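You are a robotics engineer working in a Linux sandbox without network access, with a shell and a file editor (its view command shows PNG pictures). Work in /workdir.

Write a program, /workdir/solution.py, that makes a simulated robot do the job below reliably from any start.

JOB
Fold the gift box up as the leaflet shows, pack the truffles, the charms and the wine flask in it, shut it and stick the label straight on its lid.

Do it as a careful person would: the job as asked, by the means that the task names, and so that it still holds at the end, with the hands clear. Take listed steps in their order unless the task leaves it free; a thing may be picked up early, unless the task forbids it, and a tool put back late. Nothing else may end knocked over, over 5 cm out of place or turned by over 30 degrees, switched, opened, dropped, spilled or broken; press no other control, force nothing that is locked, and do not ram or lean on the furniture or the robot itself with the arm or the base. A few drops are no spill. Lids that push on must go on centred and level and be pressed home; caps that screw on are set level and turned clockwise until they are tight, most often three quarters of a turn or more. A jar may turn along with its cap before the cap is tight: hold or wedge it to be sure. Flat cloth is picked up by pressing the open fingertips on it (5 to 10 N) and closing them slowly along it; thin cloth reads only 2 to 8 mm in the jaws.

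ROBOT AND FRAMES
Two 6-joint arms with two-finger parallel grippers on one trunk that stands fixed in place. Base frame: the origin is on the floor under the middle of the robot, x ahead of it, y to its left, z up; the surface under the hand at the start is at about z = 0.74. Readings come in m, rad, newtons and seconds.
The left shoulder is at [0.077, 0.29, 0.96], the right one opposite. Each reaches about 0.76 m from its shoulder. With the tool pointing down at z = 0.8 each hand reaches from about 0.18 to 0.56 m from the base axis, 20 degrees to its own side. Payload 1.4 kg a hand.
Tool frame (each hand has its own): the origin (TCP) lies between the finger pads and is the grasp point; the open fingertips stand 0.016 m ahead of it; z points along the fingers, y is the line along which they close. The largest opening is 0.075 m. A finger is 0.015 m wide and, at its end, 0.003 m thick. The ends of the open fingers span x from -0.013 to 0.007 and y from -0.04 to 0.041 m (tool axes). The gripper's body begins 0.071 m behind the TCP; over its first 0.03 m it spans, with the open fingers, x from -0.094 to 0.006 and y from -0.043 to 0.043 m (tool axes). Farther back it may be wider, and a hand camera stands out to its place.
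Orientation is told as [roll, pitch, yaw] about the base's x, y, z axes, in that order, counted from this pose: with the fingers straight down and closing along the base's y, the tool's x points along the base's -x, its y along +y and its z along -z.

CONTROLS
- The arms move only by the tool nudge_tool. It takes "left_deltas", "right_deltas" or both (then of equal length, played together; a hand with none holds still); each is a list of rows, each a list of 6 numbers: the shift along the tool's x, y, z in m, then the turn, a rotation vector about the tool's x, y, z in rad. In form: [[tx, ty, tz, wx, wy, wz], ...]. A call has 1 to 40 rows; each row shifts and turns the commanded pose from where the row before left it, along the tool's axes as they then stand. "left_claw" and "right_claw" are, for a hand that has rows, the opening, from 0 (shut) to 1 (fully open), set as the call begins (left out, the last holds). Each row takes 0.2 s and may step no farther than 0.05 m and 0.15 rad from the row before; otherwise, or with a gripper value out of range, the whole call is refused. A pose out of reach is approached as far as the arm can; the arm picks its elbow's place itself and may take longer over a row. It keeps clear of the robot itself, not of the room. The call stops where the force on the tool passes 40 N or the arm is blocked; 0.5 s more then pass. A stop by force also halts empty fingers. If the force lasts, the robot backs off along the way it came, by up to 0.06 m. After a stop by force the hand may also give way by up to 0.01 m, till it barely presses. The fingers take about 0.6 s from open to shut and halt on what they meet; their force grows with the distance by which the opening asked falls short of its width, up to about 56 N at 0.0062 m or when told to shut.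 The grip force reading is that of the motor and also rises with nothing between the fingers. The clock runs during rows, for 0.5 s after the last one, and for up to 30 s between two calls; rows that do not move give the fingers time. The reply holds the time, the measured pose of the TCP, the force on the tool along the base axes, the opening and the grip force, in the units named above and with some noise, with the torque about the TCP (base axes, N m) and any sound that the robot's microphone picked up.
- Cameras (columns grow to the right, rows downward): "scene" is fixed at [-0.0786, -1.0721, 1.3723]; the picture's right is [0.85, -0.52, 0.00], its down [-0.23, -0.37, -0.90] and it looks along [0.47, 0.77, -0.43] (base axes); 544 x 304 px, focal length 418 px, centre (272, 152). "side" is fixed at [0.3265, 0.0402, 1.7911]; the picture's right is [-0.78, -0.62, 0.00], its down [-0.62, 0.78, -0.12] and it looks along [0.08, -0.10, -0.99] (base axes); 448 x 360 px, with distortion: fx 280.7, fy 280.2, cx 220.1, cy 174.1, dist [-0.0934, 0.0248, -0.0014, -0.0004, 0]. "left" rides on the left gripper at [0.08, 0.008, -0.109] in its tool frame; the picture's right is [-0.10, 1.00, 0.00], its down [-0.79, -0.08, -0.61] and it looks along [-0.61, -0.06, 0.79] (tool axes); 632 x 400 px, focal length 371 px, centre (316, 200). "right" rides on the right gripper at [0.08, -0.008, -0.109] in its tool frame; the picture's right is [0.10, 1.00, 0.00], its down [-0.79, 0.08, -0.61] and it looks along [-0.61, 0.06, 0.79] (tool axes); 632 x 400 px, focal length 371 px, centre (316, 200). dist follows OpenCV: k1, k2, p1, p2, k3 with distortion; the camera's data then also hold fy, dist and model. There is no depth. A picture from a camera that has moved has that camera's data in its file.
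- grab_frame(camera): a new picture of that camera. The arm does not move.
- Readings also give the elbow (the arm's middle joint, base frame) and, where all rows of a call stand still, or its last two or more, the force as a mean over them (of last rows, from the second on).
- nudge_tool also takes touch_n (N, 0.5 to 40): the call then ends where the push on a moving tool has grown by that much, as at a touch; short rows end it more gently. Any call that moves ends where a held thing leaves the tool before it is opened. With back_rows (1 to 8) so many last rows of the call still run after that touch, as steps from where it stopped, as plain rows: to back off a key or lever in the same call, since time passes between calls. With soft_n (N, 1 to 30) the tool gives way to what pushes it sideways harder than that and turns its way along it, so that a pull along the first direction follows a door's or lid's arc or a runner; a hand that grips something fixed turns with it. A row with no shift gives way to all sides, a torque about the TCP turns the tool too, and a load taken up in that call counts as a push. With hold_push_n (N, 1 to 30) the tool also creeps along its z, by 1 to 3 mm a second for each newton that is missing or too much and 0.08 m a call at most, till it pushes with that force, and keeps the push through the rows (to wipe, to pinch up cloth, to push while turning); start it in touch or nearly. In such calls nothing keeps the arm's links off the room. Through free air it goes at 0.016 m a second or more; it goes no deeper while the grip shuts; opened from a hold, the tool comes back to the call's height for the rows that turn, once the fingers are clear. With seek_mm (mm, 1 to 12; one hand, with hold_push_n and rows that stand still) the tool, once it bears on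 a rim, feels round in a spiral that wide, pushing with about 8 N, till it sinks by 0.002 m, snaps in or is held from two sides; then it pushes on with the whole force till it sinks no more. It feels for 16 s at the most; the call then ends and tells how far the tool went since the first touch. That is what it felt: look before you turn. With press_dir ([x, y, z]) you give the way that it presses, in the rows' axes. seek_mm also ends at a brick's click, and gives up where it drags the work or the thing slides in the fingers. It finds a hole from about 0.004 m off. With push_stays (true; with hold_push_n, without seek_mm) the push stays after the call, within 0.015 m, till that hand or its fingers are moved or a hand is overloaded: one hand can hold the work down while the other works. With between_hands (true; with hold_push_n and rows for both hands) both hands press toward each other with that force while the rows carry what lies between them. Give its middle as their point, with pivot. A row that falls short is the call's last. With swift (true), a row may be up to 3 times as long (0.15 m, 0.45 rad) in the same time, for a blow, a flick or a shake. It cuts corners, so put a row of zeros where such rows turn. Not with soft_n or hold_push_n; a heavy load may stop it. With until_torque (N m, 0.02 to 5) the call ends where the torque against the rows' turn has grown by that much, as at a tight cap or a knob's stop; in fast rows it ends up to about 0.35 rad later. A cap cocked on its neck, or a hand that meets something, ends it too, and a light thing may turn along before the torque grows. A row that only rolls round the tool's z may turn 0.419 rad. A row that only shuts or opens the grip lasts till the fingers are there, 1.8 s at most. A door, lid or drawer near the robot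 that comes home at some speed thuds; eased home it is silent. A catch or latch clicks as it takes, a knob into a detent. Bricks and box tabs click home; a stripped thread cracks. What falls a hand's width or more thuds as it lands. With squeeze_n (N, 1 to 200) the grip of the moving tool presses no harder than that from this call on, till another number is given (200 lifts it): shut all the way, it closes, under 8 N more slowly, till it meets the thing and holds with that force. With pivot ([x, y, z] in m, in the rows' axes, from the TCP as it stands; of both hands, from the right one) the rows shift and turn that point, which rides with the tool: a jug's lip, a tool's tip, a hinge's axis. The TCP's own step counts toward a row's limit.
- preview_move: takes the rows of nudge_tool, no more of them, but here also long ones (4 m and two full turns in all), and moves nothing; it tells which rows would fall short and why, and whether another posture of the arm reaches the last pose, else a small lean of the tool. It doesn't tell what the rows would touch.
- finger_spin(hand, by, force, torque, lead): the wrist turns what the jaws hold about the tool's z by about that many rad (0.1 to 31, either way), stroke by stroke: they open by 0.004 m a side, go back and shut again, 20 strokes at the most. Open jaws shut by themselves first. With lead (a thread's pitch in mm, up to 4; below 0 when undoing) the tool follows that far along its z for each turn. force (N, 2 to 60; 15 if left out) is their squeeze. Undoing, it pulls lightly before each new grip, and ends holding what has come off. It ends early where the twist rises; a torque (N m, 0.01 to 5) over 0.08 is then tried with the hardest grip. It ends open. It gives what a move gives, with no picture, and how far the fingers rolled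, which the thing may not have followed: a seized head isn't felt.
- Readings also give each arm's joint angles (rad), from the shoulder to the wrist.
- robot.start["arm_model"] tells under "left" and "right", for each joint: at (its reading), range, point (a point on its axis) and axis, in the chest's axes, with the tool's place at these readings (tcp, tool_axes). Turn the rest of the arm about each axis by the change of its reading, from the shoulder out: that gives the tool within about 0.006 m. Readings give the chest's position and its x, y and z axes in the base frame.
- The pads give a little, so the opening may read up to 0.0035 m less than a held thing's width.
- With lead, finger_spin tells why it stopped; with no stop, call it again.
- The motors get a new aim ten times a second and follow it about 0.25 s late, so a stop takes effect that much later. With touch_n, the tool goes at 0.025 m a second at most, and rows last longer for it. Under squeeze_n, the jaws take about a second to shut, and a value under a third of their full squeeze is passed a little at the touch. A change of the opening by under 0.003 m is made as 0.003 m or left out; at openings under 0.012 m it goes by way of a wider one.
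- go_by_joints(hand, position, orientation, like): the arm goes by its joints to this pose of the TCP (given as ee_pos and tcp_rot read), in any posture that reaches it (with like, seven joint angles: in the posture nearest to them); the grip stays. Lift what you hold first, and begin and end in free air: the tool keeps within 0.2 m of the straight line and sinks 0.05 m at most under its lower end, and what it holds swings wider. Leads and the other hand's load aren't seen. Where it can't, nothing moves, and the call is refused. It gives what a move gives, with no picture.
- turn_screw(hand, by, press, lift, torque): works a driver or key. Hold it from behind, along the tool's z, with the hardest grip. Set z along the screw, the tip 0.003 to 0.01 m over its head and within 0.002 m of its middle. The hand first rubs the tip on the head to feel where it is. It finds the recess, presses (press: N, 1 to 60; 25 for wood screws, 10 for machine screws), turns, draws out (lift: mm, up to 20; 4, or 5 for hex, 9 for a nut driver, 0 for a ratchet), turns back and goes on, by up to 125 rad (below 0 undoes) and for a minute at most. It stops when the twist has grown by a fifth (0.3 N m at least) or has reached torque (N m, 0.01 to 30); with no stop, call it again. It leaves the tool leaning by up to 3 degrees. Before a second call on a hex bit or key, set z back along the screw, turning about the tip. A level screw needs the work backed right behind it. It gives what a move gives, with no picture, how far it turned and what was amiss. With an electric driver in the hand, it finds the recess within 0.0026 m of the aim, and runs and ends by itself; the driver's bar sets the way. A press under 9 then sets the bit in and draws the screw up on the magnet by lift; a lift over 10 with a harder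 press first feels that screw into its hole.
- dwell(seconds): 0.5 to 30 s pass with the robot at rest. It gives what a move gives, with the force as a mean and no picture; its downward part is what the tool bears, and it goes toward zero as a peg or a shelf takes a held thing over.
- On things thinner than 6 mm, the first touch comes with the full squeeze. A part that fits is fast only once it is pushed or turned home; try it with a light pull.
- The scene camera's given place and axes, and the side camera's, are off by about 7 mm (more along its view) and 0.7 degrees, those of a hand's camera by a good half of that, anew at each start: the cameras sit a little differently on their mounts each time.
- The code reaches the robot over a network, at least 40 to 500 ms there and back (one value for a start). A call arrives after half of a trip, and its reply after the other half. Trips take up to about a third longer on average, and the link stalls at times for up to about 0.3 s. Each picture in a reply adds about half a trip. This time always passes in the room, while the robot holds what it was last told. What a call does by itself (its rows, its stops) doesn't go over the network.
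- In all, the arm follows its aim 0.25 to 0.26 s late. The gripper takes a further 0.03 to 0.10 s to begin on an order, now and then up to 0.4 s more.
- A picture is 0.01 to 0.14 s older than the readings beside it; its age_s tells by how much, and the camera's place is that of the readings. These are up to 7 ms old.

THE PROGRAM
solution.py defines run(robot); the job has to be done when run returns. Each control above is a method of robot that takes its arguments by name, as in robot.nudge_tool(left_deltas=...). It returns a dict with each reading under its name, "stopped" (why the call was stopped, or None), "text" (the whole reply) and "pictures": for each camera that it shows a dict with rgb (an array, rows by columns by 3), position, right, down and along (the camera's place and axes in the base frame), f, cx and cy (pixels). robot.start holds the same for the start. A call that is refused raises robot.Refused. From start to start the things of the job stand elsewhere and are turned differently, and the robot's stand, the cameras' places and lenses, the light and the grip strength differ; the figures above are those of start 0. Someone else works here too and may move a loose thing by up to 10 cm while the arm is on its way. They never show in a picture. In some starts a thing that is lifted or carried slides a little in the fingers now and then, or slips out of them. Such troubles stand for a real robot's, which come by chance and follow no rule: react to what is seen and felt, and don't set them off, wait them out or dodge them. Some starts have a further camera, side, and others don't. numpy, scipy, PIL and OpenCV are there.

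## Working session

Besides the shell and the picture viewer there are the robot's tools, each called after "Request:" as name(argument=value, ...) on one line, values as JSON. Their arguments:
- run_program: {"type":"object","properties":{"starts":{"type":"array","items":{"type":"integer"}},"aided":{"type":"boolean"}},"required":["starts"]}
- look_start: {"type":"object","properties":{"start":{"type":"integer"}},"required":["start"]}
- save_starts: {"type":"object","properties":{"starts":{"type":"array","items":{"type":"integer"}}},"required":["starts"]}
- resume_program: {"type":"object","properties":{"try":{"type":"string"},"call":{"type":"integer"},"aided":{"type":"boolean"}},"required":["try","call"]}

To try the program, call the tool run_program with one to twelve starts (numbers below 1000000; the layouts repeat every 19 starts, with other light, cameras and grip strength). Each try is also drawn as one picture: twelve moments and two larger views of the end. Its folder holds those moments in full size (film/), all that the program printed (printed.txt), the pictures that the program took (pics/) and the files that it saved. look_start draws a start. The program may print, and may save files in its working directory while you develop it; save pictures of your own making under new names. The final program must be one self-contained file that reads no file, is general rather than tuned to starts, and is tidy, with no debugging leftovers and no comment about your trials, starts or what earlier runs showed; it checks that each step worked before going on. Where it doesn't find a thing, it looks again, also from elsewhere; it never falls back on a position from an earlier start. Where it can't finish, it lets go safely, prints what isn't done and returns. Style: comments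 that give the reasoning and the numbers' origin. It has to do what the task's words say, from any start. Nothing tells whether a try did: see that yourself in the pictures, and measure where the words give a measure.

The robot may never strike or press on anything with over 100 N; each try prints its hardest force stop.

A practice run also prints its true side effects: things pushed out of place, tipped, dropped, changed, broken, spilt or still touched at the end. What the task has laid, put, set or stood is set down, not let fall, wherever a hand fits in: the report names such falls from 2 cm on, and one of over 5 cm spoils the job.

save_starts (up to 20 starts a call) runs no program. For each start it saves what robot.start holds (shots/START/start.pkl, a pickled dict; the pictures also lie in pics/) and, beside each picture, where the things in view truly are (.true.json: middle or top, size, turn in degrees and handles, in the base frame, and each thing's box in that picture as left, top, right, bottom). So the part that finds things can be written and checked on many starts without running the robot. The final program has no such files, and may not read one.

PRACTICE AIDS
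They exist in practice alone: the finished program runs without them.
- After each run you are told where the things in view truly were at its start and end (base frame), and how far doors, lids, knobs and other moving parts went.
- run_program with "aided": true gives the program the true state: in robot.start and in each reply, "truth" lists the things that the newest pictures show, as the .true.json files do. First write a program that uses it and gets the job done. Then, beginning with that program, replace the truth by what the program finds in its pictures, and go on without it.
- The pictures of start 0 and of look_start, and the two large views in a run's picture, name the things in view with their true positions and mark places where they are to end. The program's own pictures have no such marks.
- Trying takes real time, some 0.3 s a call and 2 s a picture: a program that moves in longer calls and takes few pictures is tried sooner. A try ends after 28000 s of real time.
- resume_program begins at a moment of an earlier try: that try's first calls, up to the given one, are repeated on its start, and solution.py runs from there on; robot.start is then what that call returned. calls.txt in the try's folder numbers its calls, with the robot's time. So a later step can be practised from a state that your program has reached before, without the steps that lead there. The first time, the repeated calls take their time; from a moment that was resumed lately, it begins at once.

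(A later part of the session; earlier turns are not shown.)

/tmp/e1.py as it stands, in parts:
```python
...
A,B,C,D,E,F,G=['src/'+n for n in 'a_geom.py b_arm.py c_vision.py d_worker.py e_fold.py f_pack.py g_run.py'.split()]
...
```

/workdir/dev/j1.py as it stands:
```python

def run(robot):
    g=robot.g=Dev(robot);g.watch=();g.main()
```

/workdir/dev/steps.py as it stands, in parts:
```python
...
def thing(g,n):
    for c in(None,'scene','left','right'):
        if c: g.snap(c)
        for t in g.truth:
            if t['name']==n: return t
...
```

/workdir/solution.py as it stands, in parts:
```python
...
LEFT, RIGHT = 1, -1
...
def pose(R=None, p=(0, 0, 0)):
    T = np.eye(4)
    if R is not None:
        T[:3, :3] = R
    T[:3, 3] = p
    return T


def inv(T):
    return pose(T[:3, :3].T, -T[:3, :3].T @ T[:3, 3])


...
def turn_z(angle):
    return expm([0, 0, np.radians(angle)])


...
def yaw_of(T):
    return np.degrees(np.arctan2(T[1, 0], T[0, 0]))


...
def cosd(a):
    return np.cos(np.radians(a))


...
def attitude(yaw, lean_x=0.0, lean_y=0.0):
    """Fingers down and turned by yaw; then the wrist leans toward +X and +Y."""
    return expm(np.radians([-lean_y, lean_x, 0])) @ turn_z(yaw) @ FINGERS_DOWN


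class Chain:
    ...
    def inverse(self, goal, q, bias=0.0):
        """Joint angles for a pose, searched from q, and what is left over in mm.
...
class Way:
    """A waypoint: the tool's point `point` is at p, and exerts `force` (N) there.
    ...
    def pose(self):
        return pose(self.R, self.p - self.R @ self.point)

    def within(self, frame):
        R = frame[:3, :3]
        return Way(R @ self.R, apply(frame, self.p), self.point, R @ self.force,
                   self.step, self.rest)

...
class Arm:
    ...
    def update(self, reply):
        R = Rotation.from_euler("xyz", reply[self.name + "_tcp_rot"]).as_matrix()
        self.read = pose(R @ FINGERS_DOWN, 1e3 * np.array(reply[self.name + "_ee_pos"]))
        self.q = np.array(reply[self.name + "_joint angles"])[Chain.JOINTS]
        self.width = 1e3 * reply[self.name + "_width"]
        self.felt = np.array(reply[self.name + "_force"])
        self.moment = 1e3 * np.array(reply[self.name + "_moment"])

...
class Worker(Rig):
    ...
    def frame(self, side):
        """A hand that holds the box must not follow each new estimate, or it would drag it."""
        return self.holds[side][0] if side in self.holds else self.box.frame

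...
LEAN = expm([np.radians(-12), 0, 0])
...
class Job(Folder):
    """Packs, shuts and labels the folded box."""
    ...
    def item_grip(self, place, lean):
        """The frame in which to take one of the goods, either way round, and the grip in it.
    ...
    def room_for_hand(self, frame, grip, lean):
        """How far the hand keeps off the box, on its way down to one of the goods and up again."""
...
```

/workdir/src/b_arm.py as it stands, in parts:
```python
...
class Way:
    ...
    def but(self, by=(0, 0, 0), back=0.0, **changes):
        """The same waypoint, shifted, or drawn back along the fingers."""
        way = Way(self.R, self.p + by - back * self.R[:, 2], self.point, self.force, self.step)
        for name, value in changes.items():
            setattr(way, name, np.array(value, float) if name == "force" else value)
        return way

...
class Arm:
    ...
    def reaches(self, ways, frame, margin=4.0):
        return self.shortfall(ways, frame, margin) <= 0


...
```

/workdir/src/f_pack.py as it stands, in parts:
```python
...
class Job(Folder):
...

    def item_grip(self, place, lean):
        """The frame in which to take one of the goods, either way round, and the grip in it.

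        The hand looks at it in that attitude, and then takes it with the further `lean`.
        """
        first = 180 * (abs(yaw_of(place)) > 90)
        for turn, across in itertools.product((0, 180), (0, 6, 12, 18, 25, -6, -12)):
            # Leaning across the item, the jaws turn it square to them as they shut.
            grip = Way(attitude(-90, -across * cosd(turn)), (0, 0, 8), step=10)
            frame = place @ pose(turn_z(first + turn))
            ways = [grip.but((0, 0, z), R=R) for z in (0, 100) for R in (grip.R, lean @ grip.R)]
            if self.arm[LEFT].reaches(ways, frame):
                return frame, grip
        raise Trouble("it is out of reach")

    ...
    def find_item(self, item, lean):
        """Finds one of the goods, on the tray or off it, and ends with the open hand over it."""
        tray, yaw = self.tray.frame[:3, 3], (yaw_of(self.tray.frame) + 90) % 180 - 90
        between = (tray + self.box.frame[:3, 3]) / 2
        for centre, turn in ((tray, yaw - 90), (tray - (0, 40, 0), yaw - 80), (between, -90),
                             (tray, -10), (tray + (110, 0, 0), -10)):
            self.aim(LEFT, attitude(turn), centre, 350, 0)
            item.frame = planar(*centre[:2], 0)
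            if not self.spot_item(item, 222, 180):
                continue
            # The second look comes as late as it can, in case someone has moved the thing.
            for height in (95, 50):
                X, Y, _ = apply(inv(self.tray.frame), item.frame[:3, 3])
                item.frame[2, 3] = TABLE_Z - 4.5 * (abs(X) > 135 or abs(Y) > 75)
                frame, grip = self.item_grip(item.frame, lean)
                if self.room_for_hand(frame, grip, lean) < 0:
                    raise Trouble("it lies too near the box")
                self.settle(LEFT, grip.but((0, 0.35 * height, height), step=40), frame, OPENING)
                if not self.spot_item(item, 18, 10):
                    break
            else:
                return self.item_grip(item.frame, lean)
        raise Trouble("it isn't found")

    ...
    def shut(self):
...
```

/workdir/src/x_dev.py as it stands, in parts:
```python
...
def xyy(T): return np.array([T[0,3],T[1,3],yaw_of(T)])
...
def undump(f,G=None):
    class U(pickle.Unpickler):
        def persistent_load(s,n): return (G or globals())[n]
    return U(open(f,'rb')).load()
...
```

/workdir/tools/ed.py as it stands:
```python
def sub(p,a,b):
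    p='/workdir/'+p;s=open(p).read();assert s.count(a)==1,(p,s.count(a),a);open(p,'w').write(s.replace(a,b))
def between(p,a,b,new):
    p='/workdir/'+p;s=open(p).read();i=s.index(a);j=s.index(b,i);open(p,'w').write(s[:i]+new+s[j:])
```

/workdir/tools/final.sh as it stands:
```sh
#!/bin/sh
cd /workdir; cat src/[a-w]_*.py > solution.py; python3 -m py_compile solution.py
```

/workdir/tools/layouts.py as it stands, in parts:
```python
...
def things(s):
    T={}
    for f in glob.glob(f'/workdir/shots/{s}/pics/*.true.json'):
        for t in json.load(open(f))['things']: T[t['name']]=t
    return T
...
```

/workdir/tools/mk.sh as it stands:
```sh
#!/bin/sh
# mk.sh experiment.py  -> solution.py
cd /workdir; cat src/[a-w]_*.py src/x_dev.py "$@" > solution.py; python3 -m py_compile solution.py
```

```bash
cd /workdir && tools/mk.sh dev/j1.py; tools/py - <<'E'
from off import *
import numpy as np
np.set_printoptions(precision=1,suppress=True,linewidth=170)
v=undump('/workdir/runs/172_start334/view067.pkl',globals())
g=Job.__new__(Job);g.__dict__.update(v['state']);it=g.goods['charms'];A=g.arm[1]
print(xyy(it.frame),np.degrees(A.chain.range.T))
for dx,dyaw in((0,0),(0,-1),(0,-2),(0,-3),(0,-4),(0,-6),(-5,0),(-10,0),(-15,0),(0,3),(0,8)):
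    P=pose(None,(dx,0,0))@it.frame@pose(turn_z(dyaw))
    f,gr=g.item_grip(P,LEAN)
    o=[]
    for z in(0,100):
        for R in(attitude(-90),LEAN@attitude(-90)):
            w=Way(R,(0,0,8+z)).within(P);q,m=A.chain.inverse(pose(None,-A.stand)@w.pose(),A.chain.at);lo,hi=A.chain.range.T
            sp=np.degrees(np.minimum(q-lo,hi-q));o.append((int(sp.argmin()),round(sp.min(),1),round(m,1)))
    print(dx,dyaw,'yaw %.0f across %.0f room %.0f'%(yaw_of(f),np.degrees(np.arcsin(gr.R[2,1])),g.room_for_hand(f,gr,LEAN)),[(a,float(b),float(c)) for a,b,c in o])
E
cp old/final_v4.py solution.py
```

```text
[333.1 379.2  -8.8] [[-148.0  -88.0    2.0  -88.0    2.0 -118.0]
 [ 173.0  118.0  175.0   88.0  178.0  118.0]]
0 0 yaw -9 across -12 room 33 [(5, 11.3, 0.0), (5, 3.1, 0.0), (5, 11.3, 0.0), (5, 3.1, 0.0)]
0 -1 yaw 170 across 0 room 33 [(5, 10.3, 0.0), (5, 2.0, 0.0), (5, 10.3, 0.0), (5, 2.0, 0.0)]
0 -2 yaw 169 across 0 room 33 [(5, 9.2, 0.0), (5, 1.0, 0.0), (5, 9.2, 0.0), (5, 1.0, 0.0)]
0 -3 yaw 168 across 0 room 33 [(5, 8.2, 0.0), (5, 0.0, 0.0), (5, 8.2, 0.0), (5, 0.0, 0.0)]
0 -4 yaw 167 across 0 room 33 [(5, 7.1, 0.0), (5, 0.0, 3.8), (5, 7.1, 0.0), (5, 0.0, 3.8)]
0 -6 yaw 165 across 0 room 33 [(5, 5.0, 0.0), (5, 0.0, 11.4), (5, 5.0, 0.0), (5, 0.0, 11.4)]
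-5 0 yaw -9 across -12 room 33 [(5, 11.2, 0.0), (5, 2.8, 0.0), (5, 11.2, 0.0), (5, 2.8, 0.0)]
-10 0 yaw -9 across -12 room 33 [(5, 11.0, 0.0), (5, 2.5, 0.0), (5, 11.0, 0.0), (5, 2.5, 0.0)]
-15 0 yaw 171 across 0 room 33 [(5, 10.8, 0.0), (5, 2.2, 0.0), (5, 10.8, 0.0), (5, 2.2, 0.0)]
0 3 yaw -6 across 0 room 33 [(5, 14.5, 0.0), (5, 6.1, 0.0), (5, 14.5, 0.0), (5, 6.1, 0.0)]
0 8 yaw -1 across 0 room 33 [(5, 19.6, 0.0), (5, 11.2, 0.0), (5, 19.6, 0.0), (5, 11.2, 0.0)]
```

```bash
cd /workdir && tools/py - <<'E'
from ed import *
p='src/f_pack.py'
sub(p,'''    def item_grip(self, place, lean):
        """The frame in which to take one of the goods, either way round, and the grip in it.

        The hand looks at it in that attitude, and then takes it with the further `lean`.
        """
        first = 180 * (abs(yaw_of(place)) > 90)
        for turn, across in itertools.product((0, 180), (0, 6, 12, 18, 25, -6, -12)):
            # Leaning across the item, the jaws turn it square to them as they shut.
            grip = Way(attitude(-90, -across * cosd(turn)), (0, 0, 8), step=10)
            frame = place @ pose(turn_z(first + turn))
            ways = [grip.but((0, 0, z), R=R) for z in (0, 100) for R in (grip.R, lean @ grip.R)]
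            if self.arm[LEFT].reaches(ways, frame):
''','''    def item_grip(self, place, lean, last=None):
        """The frame in which to take one of the goods, either way round, and the grip in it.

        The hand looks at it in that attitude, and then takes it with the further `lean`. Once it
        has come down in the frame `last`, it uses up its joints' 4 spare degrees rather than
        swing round by half a turn among the things.
        """
        first = 180 * (abs(yaw_of(place if last is None else inv(last) @ place)) > 90)
        choices = ((0, 4), (180, 4) if last is None else (0, 0))
        for (turn, spare), across in itertools.product(choices, (0, 6, 12, 18, 25, -6, -12)):
            frame = place @ pose(turn_z(first + turn))
            # Leaning across the item, the jaws turn it square to them as they shut.
            grip = Way(attitude(-90, -across * np.sign(frame[0, 0])), (0, 0, 8), step=10)
            ways = [grip.but((0, 0, z), R=R) for z in (0, 100) for R in (grip.R, lean @ grip.R)]
            if self.arm[LEFT].reaches(ways, frame, spare):
''')
sub(p,'''            # The second look comes as late as it can, in case someone has moved the thing.
''','''            frame = None
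            # The second look comes as late as it can, in case someone has moved the thing.
''')
sub(p,'''                frame, grip = self.item_grip(item.frame, lean)
                if self.room''','''                frame, grip = self.item_grip(item.frame, lean, frame)
                if self.room''')
sub(p,'''                return self.item_grip(item.frame, lean)''','''                return self.item_grip(item.frame, lean, frame)''')
E
grep -n "def reaches" -A4 src/b_arm.py; awk 'length>104{print FILENAME": "FNR": "length}' src/[a-w]_*.py; tools/mk.sh dev/j1.py; tools/py - <<'E'
from off import *
import numpy as np
np.set_printoptions(precision=1,suppress=True,linewidth=170)
v=undump('/workdir/runs/172_start334/view067.pkl',globals())
g=Job.__new__(Job);g.__dict__.update(v['state']);it=g.goods['charms'];A=g.arm[1]
def show(r): return 'yaw %.0f across %.0f'%(yaw_of(r[0]),np.degrees(np.arcsin(r[1].R[2,1])))
for d0 in (0,-2):
  last=g.item_grip(it.frame@pose(turn_z(d0)),LEAN);print('first',show(last))
  for d in (3,0,-1,-2,-3,-4,-5,-7,180,178):
    try: print('  ',d,show(g.item_grip(it.frame@pose(turn_z(d)),LEAN,last[0])))
    except Trouble as t: print('  ',d,t)
E
cp old/final_v4.py solution.py
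```

```text
174:    def reaches(self, ways, frame, margin=4.0):
175-        return self.shortfall(ways, frame, margin) <= 0
176-
177-
178-class Rig:
first yaw -9 across -12
   3 yaw -6 across 0
   0 yaw -9 across -12
   -1 yaw -10 across 0
   -2 yaw -11 across 0
   -3 yaw -12 across 0
   -4 yaw -13 across -6
   -5 yaw -14 across -12
   -7 it is out of reach
   180 yaw -9 across -12
   178 yaw -11 across 0
first yaw 169 across 0
   3 yaw 174 across 0
   0 yaw 171 across 0
   -1 yaw 170 across 0
   -2 yaw 169 across 0
   -3 yaw 168 across 0
   -4 yaw 167 across 0
   -5 yaw 166 across 0
   -7 yaw 164 across 0
   180 yaw 171 across 0
   178 yaw 169 across 0
```

```bash
cd /workdir && tools/final.sh && cp solution.py old/final_v5.py && diff old/final_v4.py solution.py | grep -c '^[<>]'; python3 -c "print([(n,n%19) for n in (337,338,339,340,341,342,343,346,349,352,353,372)])"
```

```text
22
[(337, 14), (338, 15), (339, 16), (340, 17), (341, 18), (342, 0), (343, 1), (346, 4), (349, 7), (352, 10), (353, 11), (372, 11)]
```

Request:
run_program(starts=[337,338,339,340,341,342,343,346,349,352,353,372])

```text
start 337: the program ran to its end; ended at 406 s after 202 calls; force stops 10, the hardest at 46 N; side effects: none; picture: runs/173_start337/film.png
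truly, at the start (base frame, m): gift box middle [0.362, 0.0, 0.741], turned -74.0 degrees; truffles middle [0.394, 0.405, 0.753], turned -72.0 degrees; gift box inside top [0.366, 0.001, 0.743], turned -74.0 degrees; charms middle [0.313, 0.379, 0.753], turned -72.0 degrees; wine flask middle [0.475, 0.43, 0.755], turned 18.0 degrees; label middle [0.341, -0.348, 0.815], turned -60.0 degrees; gift box front wall middle [0.274, -0.024, 0.741], turned to 0.0 degrees (shut 90.0, open 0.0); door lever middle [0.039, 0.672, 1.021], turned to -0.0 degrees (shut 0.0, open 40.0); gift box left front ear middle [0.244, 0.087, 0.741], turned to -0.0 degrees (shut 90.0, open 0.0); gift box right front ear middle [0.306, -0.135, 0.741], turned to -0.0 degrees (shut 90.0, open 0.0); gift box left outer wall middle [0.327, 0.125, 0.741], turned to -0.0 degrees (shut 90.0, open 0.0); gift box right outer wall middle [0.397, -0.124, 0.741], turned to -0.0 degrees (shut 90.0, open 0.0); gift box left wall top middle [0.317, 0.162, 0.741], turned to 0.0 degrees (shut 90.0, open 0.0); gift box back wall middle [0.451, 0.025, 0.741], turned to -0.0 degrees (shut 90.0, open 0.0); gift box right wall top middle [0.407, -0.161, 0.741], turned to 0.0 degrees (shut 90.0, open 0.0); gift tray middle [0.394, 0.405, 0.746], turned -72.0 degrees
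truly, at the end (base frame, m): gift box middle [0.323, -0.009, 0.741], turned -101.0 degrees; truffles middle [0.394, 0.405, 0.753], turned -72.0 degrees; gift box inside top [0.327, -0.01, 0.743], turned -101.0 degrees; charms middle [0.313, 0.379, 0.753], turned -72.0 degrees; wine flask middle [0.475, 0.43, 0.755], turned 18.0 degrees; label middle [0.341, -0.348, 0.815], turned -60.0 degrees; label feeder middle [0.378, -0.327, 0.777], turned -60.0 degrees; gift box right lid wing middle [0.379, -0.13, 0.865], turned to 0.8 degrees (shut 90.0, open 0.0); gift tray middle [0.394, 0.405, 0.746], turned -72.0 degrees; gift box right inner wall middle [0.285, -0.211, 0.742], turned to 0.6 degrees (shut 90.0, open 0.0); gift box right wall top middle [0.292, -0.174, 0.742], turned to 0.5 degrees (shut 90.0, open 0.0); gift box left wall top middle [0.349, 0.129, 0.798], turned to 38.8 degrees (shut 90.0, open 0.0); gift box right back ear middle [0.363, -0.134, 0.775], turned to 0.3 degrees (shut 90.0, open 0.0); gift box left inner wall middle [0.343, 0.097, 0.814], turned to 71.4 degrees (shut 90.0, open 0.0); gift box right outer wall middle [0.299, -0.136, 0.742], turned to 0.0 degrees (shut 90.0, open 0.0); gift box right front ear middle [0.239, -0.11, 0.775], turned to -5.4 degrees (shut 90.0, open 0.0)
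truly, parts that move: gift box front wall turns from 90 (shut) to 0 (open) degrees: 0 at the start, -51.9 to 145 on the way, 82 at the end; door lever turns from 0 (shut) to 40 (open) degrees: -0 at the start, -0 to -0 on the way, -0 at the end; gift box left front ear turns from 90 (shut) to 0 (open) degrees: -0 at the start, -18.7 to 140.7 on the way, 80.3 at the end; gift box right front ear turns from 90 (shut) to 0 (open) degrees: -0 at the start, -18.7 to 1 on the way, -5.4 at the end; gift box left outer wall turns from 90 (shut) to 0 (open) degrees: -0 at the start, -0.8 to 90.4 on the way, 51 at the end; gift box right outer wall turns from 90 (shut) to 0 (open) degrees: -0 at the start, -5.8 to 2.2 on the way, 0 at the end; gift box left wall top turns from 90 (shut) to 0 (open) degrees: 0 at the start, 0 to 68.3 on the way, 38.8 at the end; gift box back wall turns from 90 (shut) to 0 (open) degrees: -0 at the start, -0 to 140.4 on the way, 82.1 at the end
Stopped (the left wall's tabs don't click home). Not done: folding the left side wall, folding the right side wall, packing the goods, shutting the box, sticking the label on.

start 338: the program ran to its end; ended at 957 s after 425 calls; force stops 0; side effects: none; picture: runs/173_start338/film.png
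truly, at the start (base frame, m): gift box middle [0.344, -0.159, 0.741], turned -119.0 degrees; truffles middle [0.374, 0.256, 0.753], turned -101.0 degrees; gift box inside top [0.348, -0.161, 0.743], turned -119.0 degrees; charms middle [0.291, 0.273, 0.753], turned -101.0 degrees; wine flask middle [0.458, 0.239, 0.755], turned -11.0 degrees; label middle [0.351, -0.45, 0.815], turned -103.0 degrees; gift box front wall middle [0.264, -0.114, 0.741], turned to 0.0 degrees (shut 90.0, open 0.0); gift box left front ear middle [0.321, -0.014, 0.741], turned to -0.0 degrees (shut 90.0, open 0.0); gift box right front ear middle [0.209, -0.216, 0.741], turned to -0.0 degrees (shut 90.0, open 0.0); gift box right outer wall middle [0.282, -0.272, 0.741], turned to -0.0 degrees (shut 90.0, open 0.0); gift box back wall middle [0.425, -0.204, 0.741], turned to -0.0 degrees (shut 90.0, open 0.0); gift box left outer wall middle [0.407, -0.046, 0.741], turned to -0.0 degrees (shut 90.0, open 0.0); gift box right wall top middle [0.263, -0.306, 0.741], turned to 0.0 degrees (shut 90.0, open 0.0); gift box left wall top middle [0.426, -0.012, 0.741], turned to 0.0 degrees (shut 90.0, open 0.0); gift box left inner wall middle [0.444, 0.021, 0.741], turned to 0.0 degrees (shut 90.0, open 0.0); gift box right back ear middle [0.368, -0.304, 0.741], turned to 0.0 degrees (shut 90.0, open 0.0)
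truly, at the end (base frame, m): gift box middle [0.333, 0.007, 0.741], turned -81.0 degrees; truffles middle [0.335, 0.013, 0.751], turned -81.0 degrees; charms middle [0.334, 0.007, 0.768], turned -81.0 degrees; wine flask middle [0.334, 0.009, 0.786], turned 10.0 degrees; label middle [0.335, -0.012, 0.812], turned -81.0 degrees; gift tray middle [0.375, 0.258, 0.746], turned -101.0 degrees; label feeder middle [0.393, -0.459, 0.777], turned -103.0 degrees; gift box left wall top middle [0.318, 0.096, 0.812], turned to 91.6 degrees (shut 90.0, open 0.0); gift box left outer wall middle [0.317, 0.099, 0.777], turned to 89.6 degrees (shut 90.0, open 0.0); gift box right wall top middle [0.347, -0.082, 0.812], turned to 93.1 degrees (shut 90.0, open 0.0); gift box left back ear middle [0.348, 0.101, 0.775], turned to 89.5 degrees (shut 90.0, open 0.0); gift box left lid wing middle [0.321, 0.089, 0.784], turned to 89.2 degrees (shut 90.0, open 0.0); gift box left inner wall middle [0.318, 0.092, 0.777], turned to 87.9 degrees (shut 90.0, open 0.0); gift box left front ear middle [0.287, 0.091, 0.776], turned to 89.5 degrees (shut 90.0, open 0.0); gift box right front ear middle [0.316, -0.087, 0.776], turned to 89.5 degrees (shut 90.0, open 0.0); gift box right outer wall middle [0.348, -0.085, 0.777], turned to 89.6 degrees (shut 90.0, open 0.0)
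truly, parts that move: gift box front wall turns from 90 (shut) to 0 (open) degrees: 0 at the start, -43.2 to 149.3 on the way, 89.4 at the end; gift box left front ear turns from 90 (shut) to 0 (open) degrees: -0 at the start, -35.8 to 147.4 on the way, 89.5 at the end; gift box right front ear turns from 90 (shut) to 0 (open) degrees: -0 at the start, -36.4 to 142.6 on the way, 89.5 at the end; gift box right outer wall turns from 90 (shut) to 0 (open) degrees: -0 at the start, -3.9 to 90.4 on the way, 89.6 at the end; gift box back wall turns from 90 (shut) to 0 (open) degrees: -0 at the start, -0.1 to 139 on the way, 91 at the end; gift box left outer wall turns from 90 (shut) to 0 (open) degrees: -0 at the start, -2.5 to 90.4 on the way, 89.6 at the end; gift box right wall top turns from 90 (shut) to 0 (open) degrees: 0 at the start, 0 to 99.6 on the way, 93.1 at the end; gift box left wall top turns from 90 (shut) to 0 (open) degrees: 0 at the start, -2.6 to 97 on the way, 91.6 at the end

start 339: the program ran to its end; ended at 951 s after 418 calls; force stops 0; side effects: none; picture: runs/173_start339/film.png
truly, at the start (base frame, m): gift box middle [0.325, 0.032, 0.741], turned -86.0 degrees; truffles middle [0.368, 0.409, 0.753], turned -76.0 degrees; gift box inside top [0.329, 0.032, 0.743], turned -86.0 degrees; charms middle [0.285, 0.388, 0.753], turned -76.0 degrees; wine flask middle [0.45, 0.429, 0.755], turned 14.0 degrees; label middle [0.327, -0.348, 0.815], turned -75.0 degrees; gift box front wall middle [0.233, 0.026, 0.741], turned to 0.0 degrees (shut 90.0, open 0.0); gift box right front ear middle [0.242, -0.089, 0.741], turned to -0.0 degrees (shut 90.0, open 0.0); gift box right outer wall middle [0.333, -0.097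, 0.741], turned to -0.0 degrees (shut 90.0, open 0.0); gift box right wall top middle [0.336, -0.136, 0.741], turned to 0.0 degrees (shut 90.0, open 0.0); gift box back wall middle [0.417, 0.038, 0.741], turned to -0.0 degrees (shut 90.0, open 0.0); gift box left front ear middle [0.227, 0.141, 0.741], turned to -0.0 degrees (shut 90.0, open 0.0); gift box left inner wall middle [0.311, 0.238, 0.741], turned to 0.0 degrees (shut 90.0, open 0.0); gift box right back ear middle [0.423, -0.077, 0.741], turned to 0.0 degrees (shut 90.0, open 0.0); gift box left wall top middle [0.314, 0.199, 0.741], turned to 0.0 degrees (shut 90.0, open 0.0); gift box left outer wall middle [0.316, 0.161, 0.741], turned to -0.0 degrees (shut 90.0, open 0.0)
truly, at the end (base frame, m): gift box middle [0.37, 0.009, 0.741], turned -71.0 degrees; truffles middle [0.371, 0.014, 0.751], turned -71.0 degrees; gift box inside top [0.374, 0.01, 0.743], turned -71.0 degrees; charms middle [0.372, 0.009, 0.768], turned -72.0 degrees; wine flask middle [0.371, 0.009, 0.786], turned 18.0 degrees; label middle [0.378, -0.01, 0.812], turned -72.0 degrees; label feeder middle [0.368, -0.337, 0.777], turned -75.0 degrees; gift tray middle [0.368, 0.409, 0.746], turned -76.0 degrees; gift box left wall top middle [0.341, 0.094, 0.812], turned to 91.9 degrees (shut 90.0, open 0.0); gift box left outer wall middle [0.34, 0.097, 0.777], turned to 89.6 degrees (shut 90.0, open 0.0); gift box left back ear middle [0.37, 0.104, 0.775], turned to 89.5 degrees (shut 90.0, open 0.0); gift box left inner wall middle [0.342, 0.09, 0.777], turned to 87.5 degrees (shut 90.0, open 0.0); gift box left lid wing middle [0.345, 0.086, 0.784], turned to 91.8 degrees (shut 90.0, open 0.0); gift box left front ear middle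 [0.311, 0.083, 0.776], turned to 89.5 degrees (shut 90.0, open 0.0); gift box right front ear middle [0.37, -0.087, 0.776], turned to 89.5 degrees (shut 90.0, open 0.0); gift box right wall top middle [0.4, -0.076, 0.812], turned to 93.0 degrees (shut 90.0, open 0.0)
truly, parts that move: gift box front wall turns from 90 (shut) to 0 (open) degrees: 0 at the start, -39.8 to 145.8 on the way, 89.4 at the end; gift box right front ear turns from 90 (shut) to 0 (open) degrees: -0 at the start, -20.8 to 146.5 on the way, 89.5 at the end; gift box right outer wall turns from 90 (shut) to 0 (open) degrees: -0 at the start, -3.6 to 90.4 on the way, 89.6 at the end; gift box right wall top turns from 90 (shut) to 0 (open) degrees: 0 at the start, 0 to 99.3 on the way, 93 at the end; gift box back wall turns from 90 (shut) to 0 (open) degrees: -0 at the start, -0.1 to 138.4 on the way, 91 at the end; gift box left front ear turns from 90 (shut) to 0 (open) degrees: -0 at the start, -20.8 to 145.1 on the way, 89.5 at the end; gift box left inner wall turns from 90 (shut) to 0 (open) degrees: 0 at the start, 0 to 110.6 on the way, 87.5 at the end; gift box right back ear turns from 90 (shut) to 0 (open) degrees: 0 at the start, -0.2 to 148 on the way, 89.5 at the end

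start 340: the program ran to its end; ended at 984 s after 415 calls; force stops 0; side effects: none; picture: runs/173_start340/film.png
truly, at the start (base frame, m): gift box middle [0.463, -0.119, 0.741], turned -99.0 degrees; truffles middle [0.468, 0.218, 0.753], turned -67.0 degrees; gift box inside top [0.467, -0.12, 0.743], turned -99.0 degrees; charms middle [0.39, 0.184, 0.753], turned -67.0 degrees; wine flask middle [0.547, 0.251, 0.755], turned 23.0 degrees; label middle [0.402, -0.514, 0.815], turned -127.0 degrees; gift box right front ear middle [0.355, -0.219, 0.741], turned to -0.0 degrees (shut 90.0, open 0.0); gift box front wall middle [0.372, -0.105, 0.741], turned to 0.0 degrees (shut 90.0, open 0.0); gift box right outer wall middle [0.443, -0.247, 0.741], turned to -0.0 degrees (shut 90.0, open 0.0); gift box right wall top middle [0.437, -0.285, 0.741], turned to 0.0 degrees (shut 90.0, open 0.0); gift box right inner wall middle [0.431, -0.323, 0.741], turned to 0.0 degrees (shut 90.0, open 0.0); gift box right back ear middle [0.534, -0.247, 0.741], turned to 0.0 degrees (shut 90.0, open 0.0); gift box left front ear middle [0.391, 0.009, 0.741], turned to -0.0 degrees (shut 90.0, open 0.0); gift box back wall middle [0.554, -0.133, 0.741], turned to -0.0 degrees (shut 90.0, open 0.0); gift tray middle [0.468, 0.218, 0.746], turned -67.0 degrees; gift box left inner wall middle [0.495, 0.085, 0.741], turned to 0.0 degrees (shut 90.0, open 0.0)
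truly, at the end (base frame, m): gift box middle [0.347, -0.022, 0.741], turned -77.0 degrees; truffles middle [0.346, -0.015, 0.751], turned -76.0 degrees; gift box inside top [0.35, -0.021, 0.743], turned -77.0 degrees; charms middle [0.347, -0.023, 0.768], turned -76.0 degrees; wine flask middle [0.347, -0.023, 0.786], turned 13.0 degrees; label middle [0.347, -0.041, 0.812], turned -77.0 degrees; gift box right wall top middle [0.367, -0.109, 0.812], turned to 93.0 degrees (shut 90.0, open 0.0); gift box right front ear middle [0.336, -0.116, 0.776], turned to 89.5 degrees (shut 90.0, open 0.0); gift tray middle [0.463, 0.225, 0.746], turned -70.0 degrees; gift box right outer wall middle [0.368, -0.113, 0.777], turned to 89.6 degrees (shut 90.0, open 0.0); gift box right inner wall middle [0.366, -0.106, 0.777], turned to 86.4 degrees (shut 90.0, open 0.0); gift box right lid wing middle [0.367, -0.1, 0.784], turned to 91.5 degrees (shut 90.0, open 0.0); gift box right back ear middle [0.397, -0.102, 0.775], turned to 89.5 degrees (shut 90.0, open 0.0); gift box left wall top middle [0.326, 0.066, 0.812], turned to 91.4 degrees (shut 90.0, open 0.0); door lever middle [0.089, 0.472, 1.021], turned to -0.0 degrees (shut 0.0, open 40.0); gift box left outer wall middle [0.325, 0.07, 0.777], turned to 89.6 degrees (shut 90.0, open 0.0)
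truly, parts that move: gift box right front ear turns from 90 (shut) to 0 (open) degrees: -0 at the start, -23.9 to 145.7 on the way, 89.5 at the end; gift box front wall turns from 90 (shut) to 0 (open) degrees: 0 at the start, -42.1 to 147 on the way, 89.4 at the end; gift box right outer wall turns from 90 (shut) to 0 (open) degrees: -0 at the start, -3.9 to 90.4 on the way, 89.6 at the end; gift box right wall top turns from 90 (shut) to 0 (open) degrees: 0 at the start, 0 to 99.4 on the way, 93 at the end; gift box right inner wall turns from 90 (shut) to 0 (open) degrees: 0 at the start, -0.1 to 104.4 on the way, 86.4 at the end; gift box right back ear turns from 90 (shut) to 0 (open) degrees: 0 at the start, -0.5 to 143.6 on the way, 89.5 at the end; gift box left front ear turns from 90 (shut) to 0 (open) degrees: -0 at the start, -23.9 to 149.8 on the way, 89.5 at the end; gift box back wall turns from 90 (shut) to 0 (open) degrees: -0 at the start, -0.1 to 138.8 on the way, 91 at the end

start 341: the program ran to its end; ended at 996 s after 423 calls; force stops 0; side effects: none; picture: runs/173_start341/film.png
truly, at the start (base frame, m): gift box middle [0.342, -0.058, 0.741], turned -115.0 degrees; truffles middle [0.371, 0.358, 0.753], turned -83.0 degrees; gift box inside top [0.346, -0.06, 0.743], turned -115.0 degrees; charms middle [0.287, 0.347, 0.753], turned -83.0 degrees; wine flask middle [0.455, 0.369, 0.755], turned 7.0 degrees; label middle [0.316, -0.41, 0.815], turned -82.0 degrees; gift tray middle [0.371, 0.358, 0.746], turned -83.0 degrees; gift box front wall middle [0.259, -0.019, 0.741], turned to 0.0 degrees (shut 90.0, open 0.0); gift box left inner wall middle [0.43, 0.128, 0.741], turned to 0.0 degrees (shut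 90.0, open 0.0); gift box right front ear middle [0.211, -0.123, 0.741], turned to -0.0 degrees (shut 90.0, open 0.0); gift box left front ear middle [0.31, 0.085, 0.741], turned to -0.0 degrees (shut 90.0, open 0.0); gift box left wall top middle [0.414, 0.093, 0.741], turned to 0.0 degrees (shut 90.0, open 0.0); gift box right outer wall middle [0.287, -0.175, 0.741], turned to -0.0 degrees (shut 90.0, open 0.0); gift box left outer wall middle [0.397, 0.058, 0.741], turned to -0.0 degrees (shut 90.0, open 0.0); gift box back wall middle [0.425, -0.098, 0.741], turned to -0.0 degrees (shut 90.0, open 0.0); gift box right wall top middle [0.27, -0.21, 0.741], turned to 0.0 degrees (shut 90.0, open 0.0)
truly, at the end (base frame, m): gift box middle [0.365, -0.011, 0.741], turned -71.0 degrees; truffles middle [0.364, -0.004, 0.751], turned -71.0 degrees; gift box inside top [0.369, -0.009, 0.743], turned -71.0 degrees; charms middle [0.365, -0.012, 0.768], turned -72.0 degrees; wine flask middle [0.365, -0.01, 0.786], turned 18.0 degrees; label middle [0.368, -0.031, 0.812], turned -71.0 degrees; label feeder middle [0.359, -0.404, 0.777], turned -82.0 degrees; gift tray middle [0.371, 0.358, 0.746], turned -83.0 degrees; gift box right wall top middle [0.394, -0.096, 0.812], turned to 92.9 degrees (shut 90.0, open 0.0); gift box right front ear middle [0.364, -0.106, 0.776], turned to 89.5 degrees (shut 90.0, open 0.0); gift box left wall top middle [0.336, 0.075, 0.812], turned to 92.1 degrees (shut 90.0, open 0.0); gift box right outer wall middle [0.395, -0.099, 0.777], turned to 89.6 degrees (shut 90.0, open 0.0); gift box left back ear middle [0.365, 0.085, 0.775], turned to 89.5 degrees (shut 90.0, open 0.0); gift box left outer wall middle [0.335, 0.078, 0.777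], turned to 89.6 degrees (shut 90.0, open 0.0); gift box right inner wall middle [0.393, -0.092, 0.777], turned to 86.5 degrees (shut 90.0, open 0.0); gift box right lid wing middle [0.393, -0.087, 0.784], turned to 91.0 degrees (shut 90.0, open 0.0)
truly, parts that move: gift box front wall turns from 90 (shut) to 0 (open) degrees: 0 at the start, -42.6 to 148.2 on the way, 89.4 at the end; gift box left inner wall turns from 90 (shut) to 0 (open) degrees: 0 at the start, 0 to 110.1 on the way, 87.3 at the end; gift box right front ear turns from 90 (shut) to 0 (open) degrees: -0 at the start, -31.8 to 141.6 on the way, 89.5 at the end; gift box left front ear turns from 90 (shut) to 0 (open) degrees: -0 at the start, -31.8 to 148.9 on the way, 89.5 at the end; gift box left wall top turns from 90 (shut) to 0 (open) degrees: 0 at the start, 0 to 96.7 on the way, 92.1 at the end; gift box right outer wall turns from 90 (shut) to 0 (open) degrees: -0 at the start, -4 to 90.4 on the way, 89.6 at the end; gift box left outer wall turns from 90 (shut) to 0 (open) degrees: -0 at the start, -0.8 to 90.4 on the way, 89.6 at the end; gift box back wall turns from 90 (shut) to 0 (open) degrees: -0 at the start, -0.1 to 138.7 on the way, 91 at the end

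start 342: the program ran to its end; ended at 940 s after 416 calls; force stops 0; side effects: none; picture: runs/173_start342/film.png
truly, at the start (base frame, m): gift box middle [0.431, -0.088, 0.741], turned -102.0 degrees; truffles middle [0.476, 0.268, 0.753], turned -105.0 degrees; gift box inside top [0.435, -0.089, 0.743], turned -102.0 degrees; charms middle [0.394, 0.29, 0.753], turned -105.0 degrees; wine flask middle [0.558, 0.246, 0.755], turned -15.0 degrees; label middle [0.502, -0.408, 0.815], turned -110.0 degrees; gift box left front ear middle [0.366, 0.043, 0.741], turned to -0.0 degrees (shut 90.0, open 0.0); gift box left inner wall middle [0.474, 0.114, 0.741], turned to 0.0 degrees (shut 90.0, open 0.0); gift box left wall top middle [0.466, 0.076, 0.741], turned to 0.0 degrees (shut 90.0, open 0.0); gift tray middle [0.476, 0.268, 0.746], turned -105.0 degrees; gift box left outer wall middle [0.458, 0.038, 0.741], turned to -0.0 degrees (shut 90.0, open 0.0); gift box front wall middle [0.341, -0.069, 0.741], turned to 0.0 degrees (shut 90.0, open 0.0); gift box right front ear middle [0.319, -0.182, 0.741], turned to -0.0 degrees (shut 90.0, open 0.0); gift box left back ear middle [0.544, 0.006, 0.741], turned to 0.0 degrees (shut 90.0, open 0.0); gift box right outer wall middle [0.404, -0.214, 0.741], turned to -0.0 degrees (shut 90.0, open 0.0); gift box right wall top middle [0.396, -0.252, 0.741], turned to 0.0 degrees (shut 90.0, open 0.0)
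truly, at the end (base frame, m): gift box middle [0.342, -0.003, 0.741], turned -76.0 degrees; truffles middle [0.34, 0.004, 0.751], turned -76.0 degrees; gift box inside top [0.346, -0.002, 0.743], turned -76.0 degrees; wine flask middle [0.34, 0.001, 0.786], turned 14.0 degrees; label middle [0.347, -0.019, 0.812], turned -77.0 degrees; gift tray middle [0.476, 0.268, 0.746], turned -105.0 degrees; gift box right wall top middle [0.363, -0.09, 0.812], turned to 92.8 degrees (shut 90.0, open 0.0); gift box left wall top middle [0.32, 0.085, 0.812], turned to 91.1 degrees (shut 90.0, open 0.0); gift box right front ear middle [0.333, -0.098, 0.776], turned to 89.5 degrees (shut 90.0, open 0.0); gift box right outer wall middle [0.364, -0.094, 0.777], turned to 89.6 degrees (shut 90.0, open 0.0); gift box left back ear middle [0.35, 0.092, 0.775], turned to 89.5 degrees (shut 90.0, open 0.0); gift box left outer wall middle [0.319, 0.088, 0.777], turned to 89.6 degrees (shut 90.0, open 0.0); gift box right inner wall middle [0.363, -0.087, 0.777], turned to 86.6 degrees (shut 90.0, open 0.0); gift box right lid wing middle [0.363, -0.081, 0.784], turned to 91.5 degrees (shut 90.0, open 0.0); gift box left inner wall middle [0.321, 0.081, 0.777], turned to 88.3 degrees (shut 90.0, open 0.0); gift box left lid wing middle [0.324, 0.076, 0.784], turned to 92.5 degrees (shut 90.0, open 0.0)
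truly, parts that move: gift box left front ear turns from 90 (shut) to 0 (open) degrees: -0 at the start, -43.4 to 149.2 on the way, 89.5 at the end; gift box left inner wall turns from 90 (shut) to 0 (open) degrees: 0 at the start, 0 to 108 on the way, 88.3 at the end; gift box left wall top turns from 90 (shut) to 0 (open) degrees: 0 at the start, -0.1 to 98.8 on the way, 91.1 at the end; gift box left outer wall turns from 90 (shut) to 0 (open) degrees: -0 at the start, -0.8 to 90.4 on the way, 89.6 at the end; gift box front wall turns from 90 (shut) to 0 (open) degrees: 0 at the start, -42.8 to 151.6 on the way, 89.4 at the end; gift box right front ear turns from 90 (shut) to 0 (open) degrees: -0 at the start, -46 to 145.9 on the way, 89.5 at the end; gift box left back ear turns from 90 (shut) to 0 (open) degrees: 0 at the start, -0.1 to 130.9 on the way, 89.5 at the end; gift box right outer wall turns from 90 (shut) to 0 (open) degrees: -0 at the start, -4.1 to 90.4 on the way, 89.6 at the end

start 343: the program ran to its end; ended at 968 s after 421 calls; force stops 0; side effects: none; picture: runs/173_start343/film.png
truly, at the start (base frame, m): gift box middle [0.324, -0.036, 0.741], turned -121.0 degrees; truffles middle [0.369, 0.286, 0.753], turned -81.0 degrees; gift box inside top [0.328, -0.038, 0.743], turned -121.0 degrees; charms middle [0.285, 0.274, 0.753], turned -81.0 degrees; wine flask middle [0.453, 0.299, 0.755], turned 9.0 degrees; label middle [0.338, -0.446, 0.815], turned -64.0 degrees; gift tray middle [0.369, 0.286, 0.746], turned -81.0 degrees; gift box left front ear middle [0.306, 0.11, 0.741], turned to -0.0 degrees (shut 90.0, open 0.0); gift box left inner wall middle [0.431, 0.141, 0.741], turned to 0.0 degrees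 (shut 90.0, open 0.0); gift box left wall top middle [0.411, 0.108, 0.741], turned to 0.0 degrees (shut 90.0, open 0.0); gift box left outer wall middle [0.391, 0.075, 0.741], turned to -0.0 degrees (shut 90.0, open 0.0); gift box front wall middle [0.246, 0.012, 0.741], turned to 0.0 degrees (shut 90.0, open 0.0); gift box right outer wall middle [0.258, -0.146, 0.741], turned to -0.0 degrees (shut 90.0, open 0.0); gift box right front ear middle [0.187, -0.087, 0.741], turned to -0.0 degrees (shut 90.0, open 0.0); gift box right wall top middle [0.238, -0.179, 0.741], turned to 0.0 degrees (shut 90.0, open 0.0); gift box back wall middle [0.403, -0.083, 0.741], turned to -0.0 degrees (shut 90.0, open 0.0)
truly, at the end (base frame, m): gift box middle [0.362, -0.001, 0.741], turned -71.0 degrees; truffles middle [0.362, 0.007, 0.751], turned -71.0 degrees; gift box inside top [0.366, 0.001, 0.743], turned -71.0 degrees; charms middle [0.362, -0.001, 0.768], turned -71.0 degrees; wine flask middle [0.362, 0.002, 0.786], turned 17.0 degrees; label middle [0.364, -0.022, 0.812], turned -71.0 degrees; gift tray middle [0.369, 0.289, 0.746], turned -82.0 degrees; label feeder middle [0.377, -0.427, 0.777], turned -64.0 degrees; gift box left wall top middle [0.333, 0.085, 0.812], turned to 92.1 degrees (shut 90.0, open 0.0); gift box left back ear middle [0.361, 0.095, 0.775], turned to 89.5 degrees (shut 90.0, open 0.0); gift box right wall top middle [0.392, -0.086, 0.812], turned to 93.0 degrees (shut 90.0, open 0.0); gift box right front ear middle [0.362, -0.096, 0.776], turned to 89.5 degrees (shut 90.0, open 0.0); gift box left outer wall middle [0.331, 0.088, 0.777], turned to 89.6 degrees (shut 90.0, open 0.0); gift box left inner wall middle [0.334, 0.081, 0.777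], turned to 87.3 degrees (shut 90.0, open 0.0); gift box left lid wing middle [0.337, 0.076, 0.784], turned to 93.0 degrees (shut 90.0, open 0.0); gift box left front ear middle [0.303, 0.074, 0.776], turned to 89.5 degrees (shut 90.0, open 0.0)
truly, parts that move: gift box left front ear turns from 90 (shut) to 0 (open) degrees: -0 at the start, -23.2 to 145.4 on the way, 89.5 at the end; gift box left inner wall turns from 90 (shut) to 0 (open) degrees: 0 at the start, 0 to 111.6 on the way, 87.3 at the end; gift box left wall top turns from 90 (shut) to 0 (open) degrees: 0 at the start, 0 to 94.3 on the way, 92.1 at the end; gift box left outer wall turns from 90 (shut) to 0 (open) degrees: -0 at the start, -1.1 to 90.4 on the way, 89.6 at the end; gift box front wall turns from 90 (shut) to 0 (open) degrees: 0 at the start, -42.4 to 146.7 on the way, 89.4 at the end; gift box right outer wall turns from 90 (shut) to 0 (open) degrees: -0 at the start, -4 to 90.4 on the way, 89.6 at the end; gift box right front ear turns from 90 (shut) to 0 (open) degrees: -0 at the start, -23.2 to 141.1 on the way, 89.5 at the end; gift box right wall top turns from 90 (shut) to 0 (open) degrees: 0 at the start, -0.1 to 99.2 on the way, 93 at the end

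start 346: the program ran to its end; ended at 1178 s after 455 calls; force stops 0; side effects: none; picture: runs/173_start346/film.png
truly, at the start (base frame, m): gift box middle [0.351, -0.128, 0.741], turned -65.0 degrees; truffles middle [0.426, 0.174, 0.753], turned -98.0 degrees; gift box inside top [0.355, -0.126, 0.743], turned -65.0 degrees; charms middle [0.342, 0.186, 0.753], turned -98.0 degrees; wine flask middle [0.51, 0.162, 0.755], turned -8.0 degrees; label middle [0.375, -0.527, 0.815], turned -105.0 degrees; gift box right outer wall middle [0.406, -0.245, 0.741], turned to -0.0 degrees (shut 90.0, open 0.0); gift box left inner wall middle [0.263, 0.059, 0.741], turned to 0.0 degrees (shut 90.0, open 0.0); gift box left wall top middle [0.28, 0.024, 0.741], turned to 0.0 degrees (shut 90.0, open 0.0); gift box right wall top middle [0.422, -0.28, 0.741], turned to 0.0 degrees (shut 90.0, open 0.0); gift box right front ear middle [0.318, -0.271, 0.741], turned to -0.0 degrees (shut 90.0, open 0.0); gift box left back ear middle [0.384, 0.015, 0.741], turned to 0.0 degrees (shut 90.0, open 0.0); gift box right back ear middle [0.482, -0.194, 0.741], turned to 0.0 degrees (shut 90.0, open 0.0); gift box left outer wall middle [0.296, -0.011, 0.741], turned to -0.0 degrees (shut 90.0, open 0.0); gift box front wall middle [0.268, -0.167, 0.741], turned to 0.0 degrees (shut 90.0, open 0.0); gift box back wall middle [0.434, -0.089, 0.741], turned to -0.0 degrees (shut 90.0, open 0.0)
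truly, at the end (base frame, m): gift box middle [0.326, -0.068, 0.741], turned -77.0 degrees; truffles middle [0.322, -0.063, 0.751], turned -77.0 degrees; gift box inside top [0.33, -0.067, 0.743], turned -77.0 degrees; charms middle [0.324, -0.068, 0.768], turned -77.0 degrees; wine flask middle [0.322, -0.068, 0.786], turned 13.0 degrees; label middle [0.329, -0.087, 0.812], turned -77.0 degrees; gift box right wall top middle [0.347, -0.156, 0.812], turned to 92.6 degrees (shut 90.0, open 0.0); gift box right front ear middle [0.316, -0.163, 0.776], turned to 89.5 degrees (shut 90.0, open 0.0); gift box right outer wall middle [0.348, -0.159, 0.777], turned to 89.6 degrees (shut 90.0, open 0.0); gift box right lid wing middle [0.347, -0.147, 0.784], turned to 91.2 degrees (shut 90.0, open 0.0); gift box right inner wall middle [0.346, -0.152, 0.777], turned to 86.8 degrees (shut 90.0, open 0.0); gift box right back ear middle [0.377, -0.149, 0.775], turned to 89.5 degrees (shut 90.0, open 0.0); gift tray middle [0.426, 0.178, 0.746], turned -97.0 degrees; gift box lid middle [0.327, -0.068, 0.81], turned to 91.5 degrees (shut 90.0, open 0.0); label feeder middle [0.417, -0.538, 0.777], turned -105.0 degrees; gift box front wall middle [0.271, -0.081, 0.777], turned to 89.4 degrees (shut 90.0, open 0.0)
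truly, parts that move: gift box right outer wall turns from 90 (shut) to 0 (open) degrees: -0 at the start, -4.1 to 90.4 on the way, 89.6 at the end; gift box left inner wall turns from 90 (shut) to 0 (open) degrees: 0 at the start, 0 to 110.2 on the way, 88.3 at the end; gift box left wall top turns from 90 (shut) to 0 (open) degrees: 0 at the start, 0 to 98.4 on the way, 91.1 at the end; gift box right wall top turns from 90 (shut) to 0 (open) degrees: 0 at the start, -0.1 to 99 on the way, 92.6 at the end; gift box right front ear turns from 90 (shut) to 0 (open) degrees: -0 at the start, -25.2 to 148.6 on the way, 89.5 at the end; gift box left back ear turns from 90 (shut) to 0 (open) degrees: 0 at the start, 0 to 132.8 on the way, 89.5 at the end; gift box right back ear turns from 90 (shut) to 0 (open) degrees: 0 at the start, -1.8 to 142.2 on the way, 89.5 at the end; gift box left outer wall turns from 90 (shut) to 0 (open) degrees: -0 at the start, -0.8 to 90.4 on the way, 89.6 at the end

start 349: the program ran to its end; ended at 911 s after 402 calls; force stops 0; side effects: none; picture: runs/173_start349/film.png
truly, at the start (base frame, m): gift box middle [0.383, 0.024, 0.741], turned -70.0 degrees; truffles middle [0.388, 0.352, 0.753], turned 74.0 degrees; gift box inside top [0.387, 0.026, 0.743], turned -70.0 degrees; charms middle [0.47, 0.328, 0.753], turned 74.0 degrees; wine flask middle [0.307, 0.376, 0.755], turned 164.0 degrees; label middle [0.395, -0.358, 0.815], turned -105.0 degrees; label feeder middle [0.437, -0.369, 0.777], turned -105.0 degrees; gift box left inner wall middle [0.313, 0.218, 0.741], turned to 0.0 degrees (shut 90.0, open 0.0); gift box left wall top middle [0.326, 0.182, 0.741], turned to 0.0 degrees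 (shut 90.0, open 0.0); gift box left outer wall middle [0.339, 0.146, 0.741], turned to -0.0 degrees (shut 90.0, open 0.0); gift tray middle [0.388, 0.352, 0.746], turned 74.0 degrees; gift box left front ear middle [0.259, 0.101, 0.741], turned to -0.0 degrees (shut 90.0, open 0.0); gift box left back ear middle [0.429, 0.164, 0.741], turned to 0.0 degrees (shut 90.0, open 0.0); gift box left lid wing middle [0.517, 0.189, 0.741], turned to 0.0 degrees (shut 90.0, open 0.0); gift box right inner wall middle [0.454, -0.169, 0.741], turned to 0.0 degrees (shut 90.0, open 0.0); gift box right front ear middle [0.338, -0.115, 0.741], turned to -0.0 degrees (shut 90.0, open 0.0)
truly, at the end (base frame, m): gift box middle [0.335, 0.006, 0.741], turned -81.0 degrees; truffles middle [0.337, 0.012, 0.751], turned -80.0 degrees; gift box inside top [0.339, 0.006, 0.743], turned -81.0 degrees; charms middle [0.336, 0.007, 0.768], turned 99.0 degrees; wine flask middle [0.336, 0.011, 0.786], turned 10.0 degrees; label middle [0.337, -0.012, 0.812], turned -82.0 degrees; label feeder middle [0.437, -0.369, 0.777], turned -105.0 degrees; gift tray middle [0.388, 0.352, 0.746], turned 74.0 degrees; gift box left wall top middle [0.321, 0.095, 0.812], turned to 91.5 degrees (shut 90.0, open 0.0); gift box right wall top middle [0.35, -0.083, 0.812], turned to 92.9 degrees (shut 90.0, open 0.0); gift box left outer wall middle [0.32, 0.098, 0.777], turned to 89.6 degrees (shut 90.0, open 0.0); gift box left back ear middle [0.351, 0.1, 0.775], turned to 89.5 degrees (shut 90.0, open 0.0); gift box right front ear middle [0.319, -0.088, 0.776], turned to 89.5 degrees (shut 90.0, open 0.0); gift box left lid wing middle [0.324, 0.087, 0.784], turned to 89.3 degrees (shut 90.0, open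 0.0); gift box left inner wall middle [0.321, 0.091, 0.777], turned to 87.9 degrees (shut 90.0, open 0.0); gift box right outer wall middle [0.35, -0.087, 0.777], turned to 89.6 degrees (shut 90.0, open 0.0)
truly, parts that move: gift box left inner wall turns from 90 (shut) to 0 (open) degrees: 0 at the start, 0 to 110.7 on the way, 87.9 at the end; gift box left wall top turns from 90 (shut) to 0 (open) degrees: 0 at the start, 0 to 94.3 on the way, 91.5 at the end; gift box left outer wall turns from 90 (shut) to 0 (open) degrees: -0 at the start, -0.8 to 90.4 on the way, 89.6 at the end; gift box left front ear turns from 90 (shut) to 0 (open) degrees: -0 at the start, -21.4 to 147.2 on the way, 89.5 at the end; gift box left back ear turns from 90 (shut) to 0 (open) degrees: 0 at the start, 0 to 127.6 on the way, 89.5 at the end; gift box left lid wing turns from 90 (shut) to 0 (open) degrees: 0 at the start, -0.8 to 156.4 on the way, 89.3 at the end; gift box right inner wall turns from 90 (shut) to 0 (open) degrees: 0 at the start, 0 to 107.1 on the way, 86.5 at the end; gift box right front ear turns from 90 (shut) to 0 (open) degrees: -0 at the start, -21.4 to 144.4 on the way, 89.5 at the end

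start 352: the program ran to its end; ended at 982 s after 421 calls; force stops 0; side effects: none; picture: runs/173_start352/film.png
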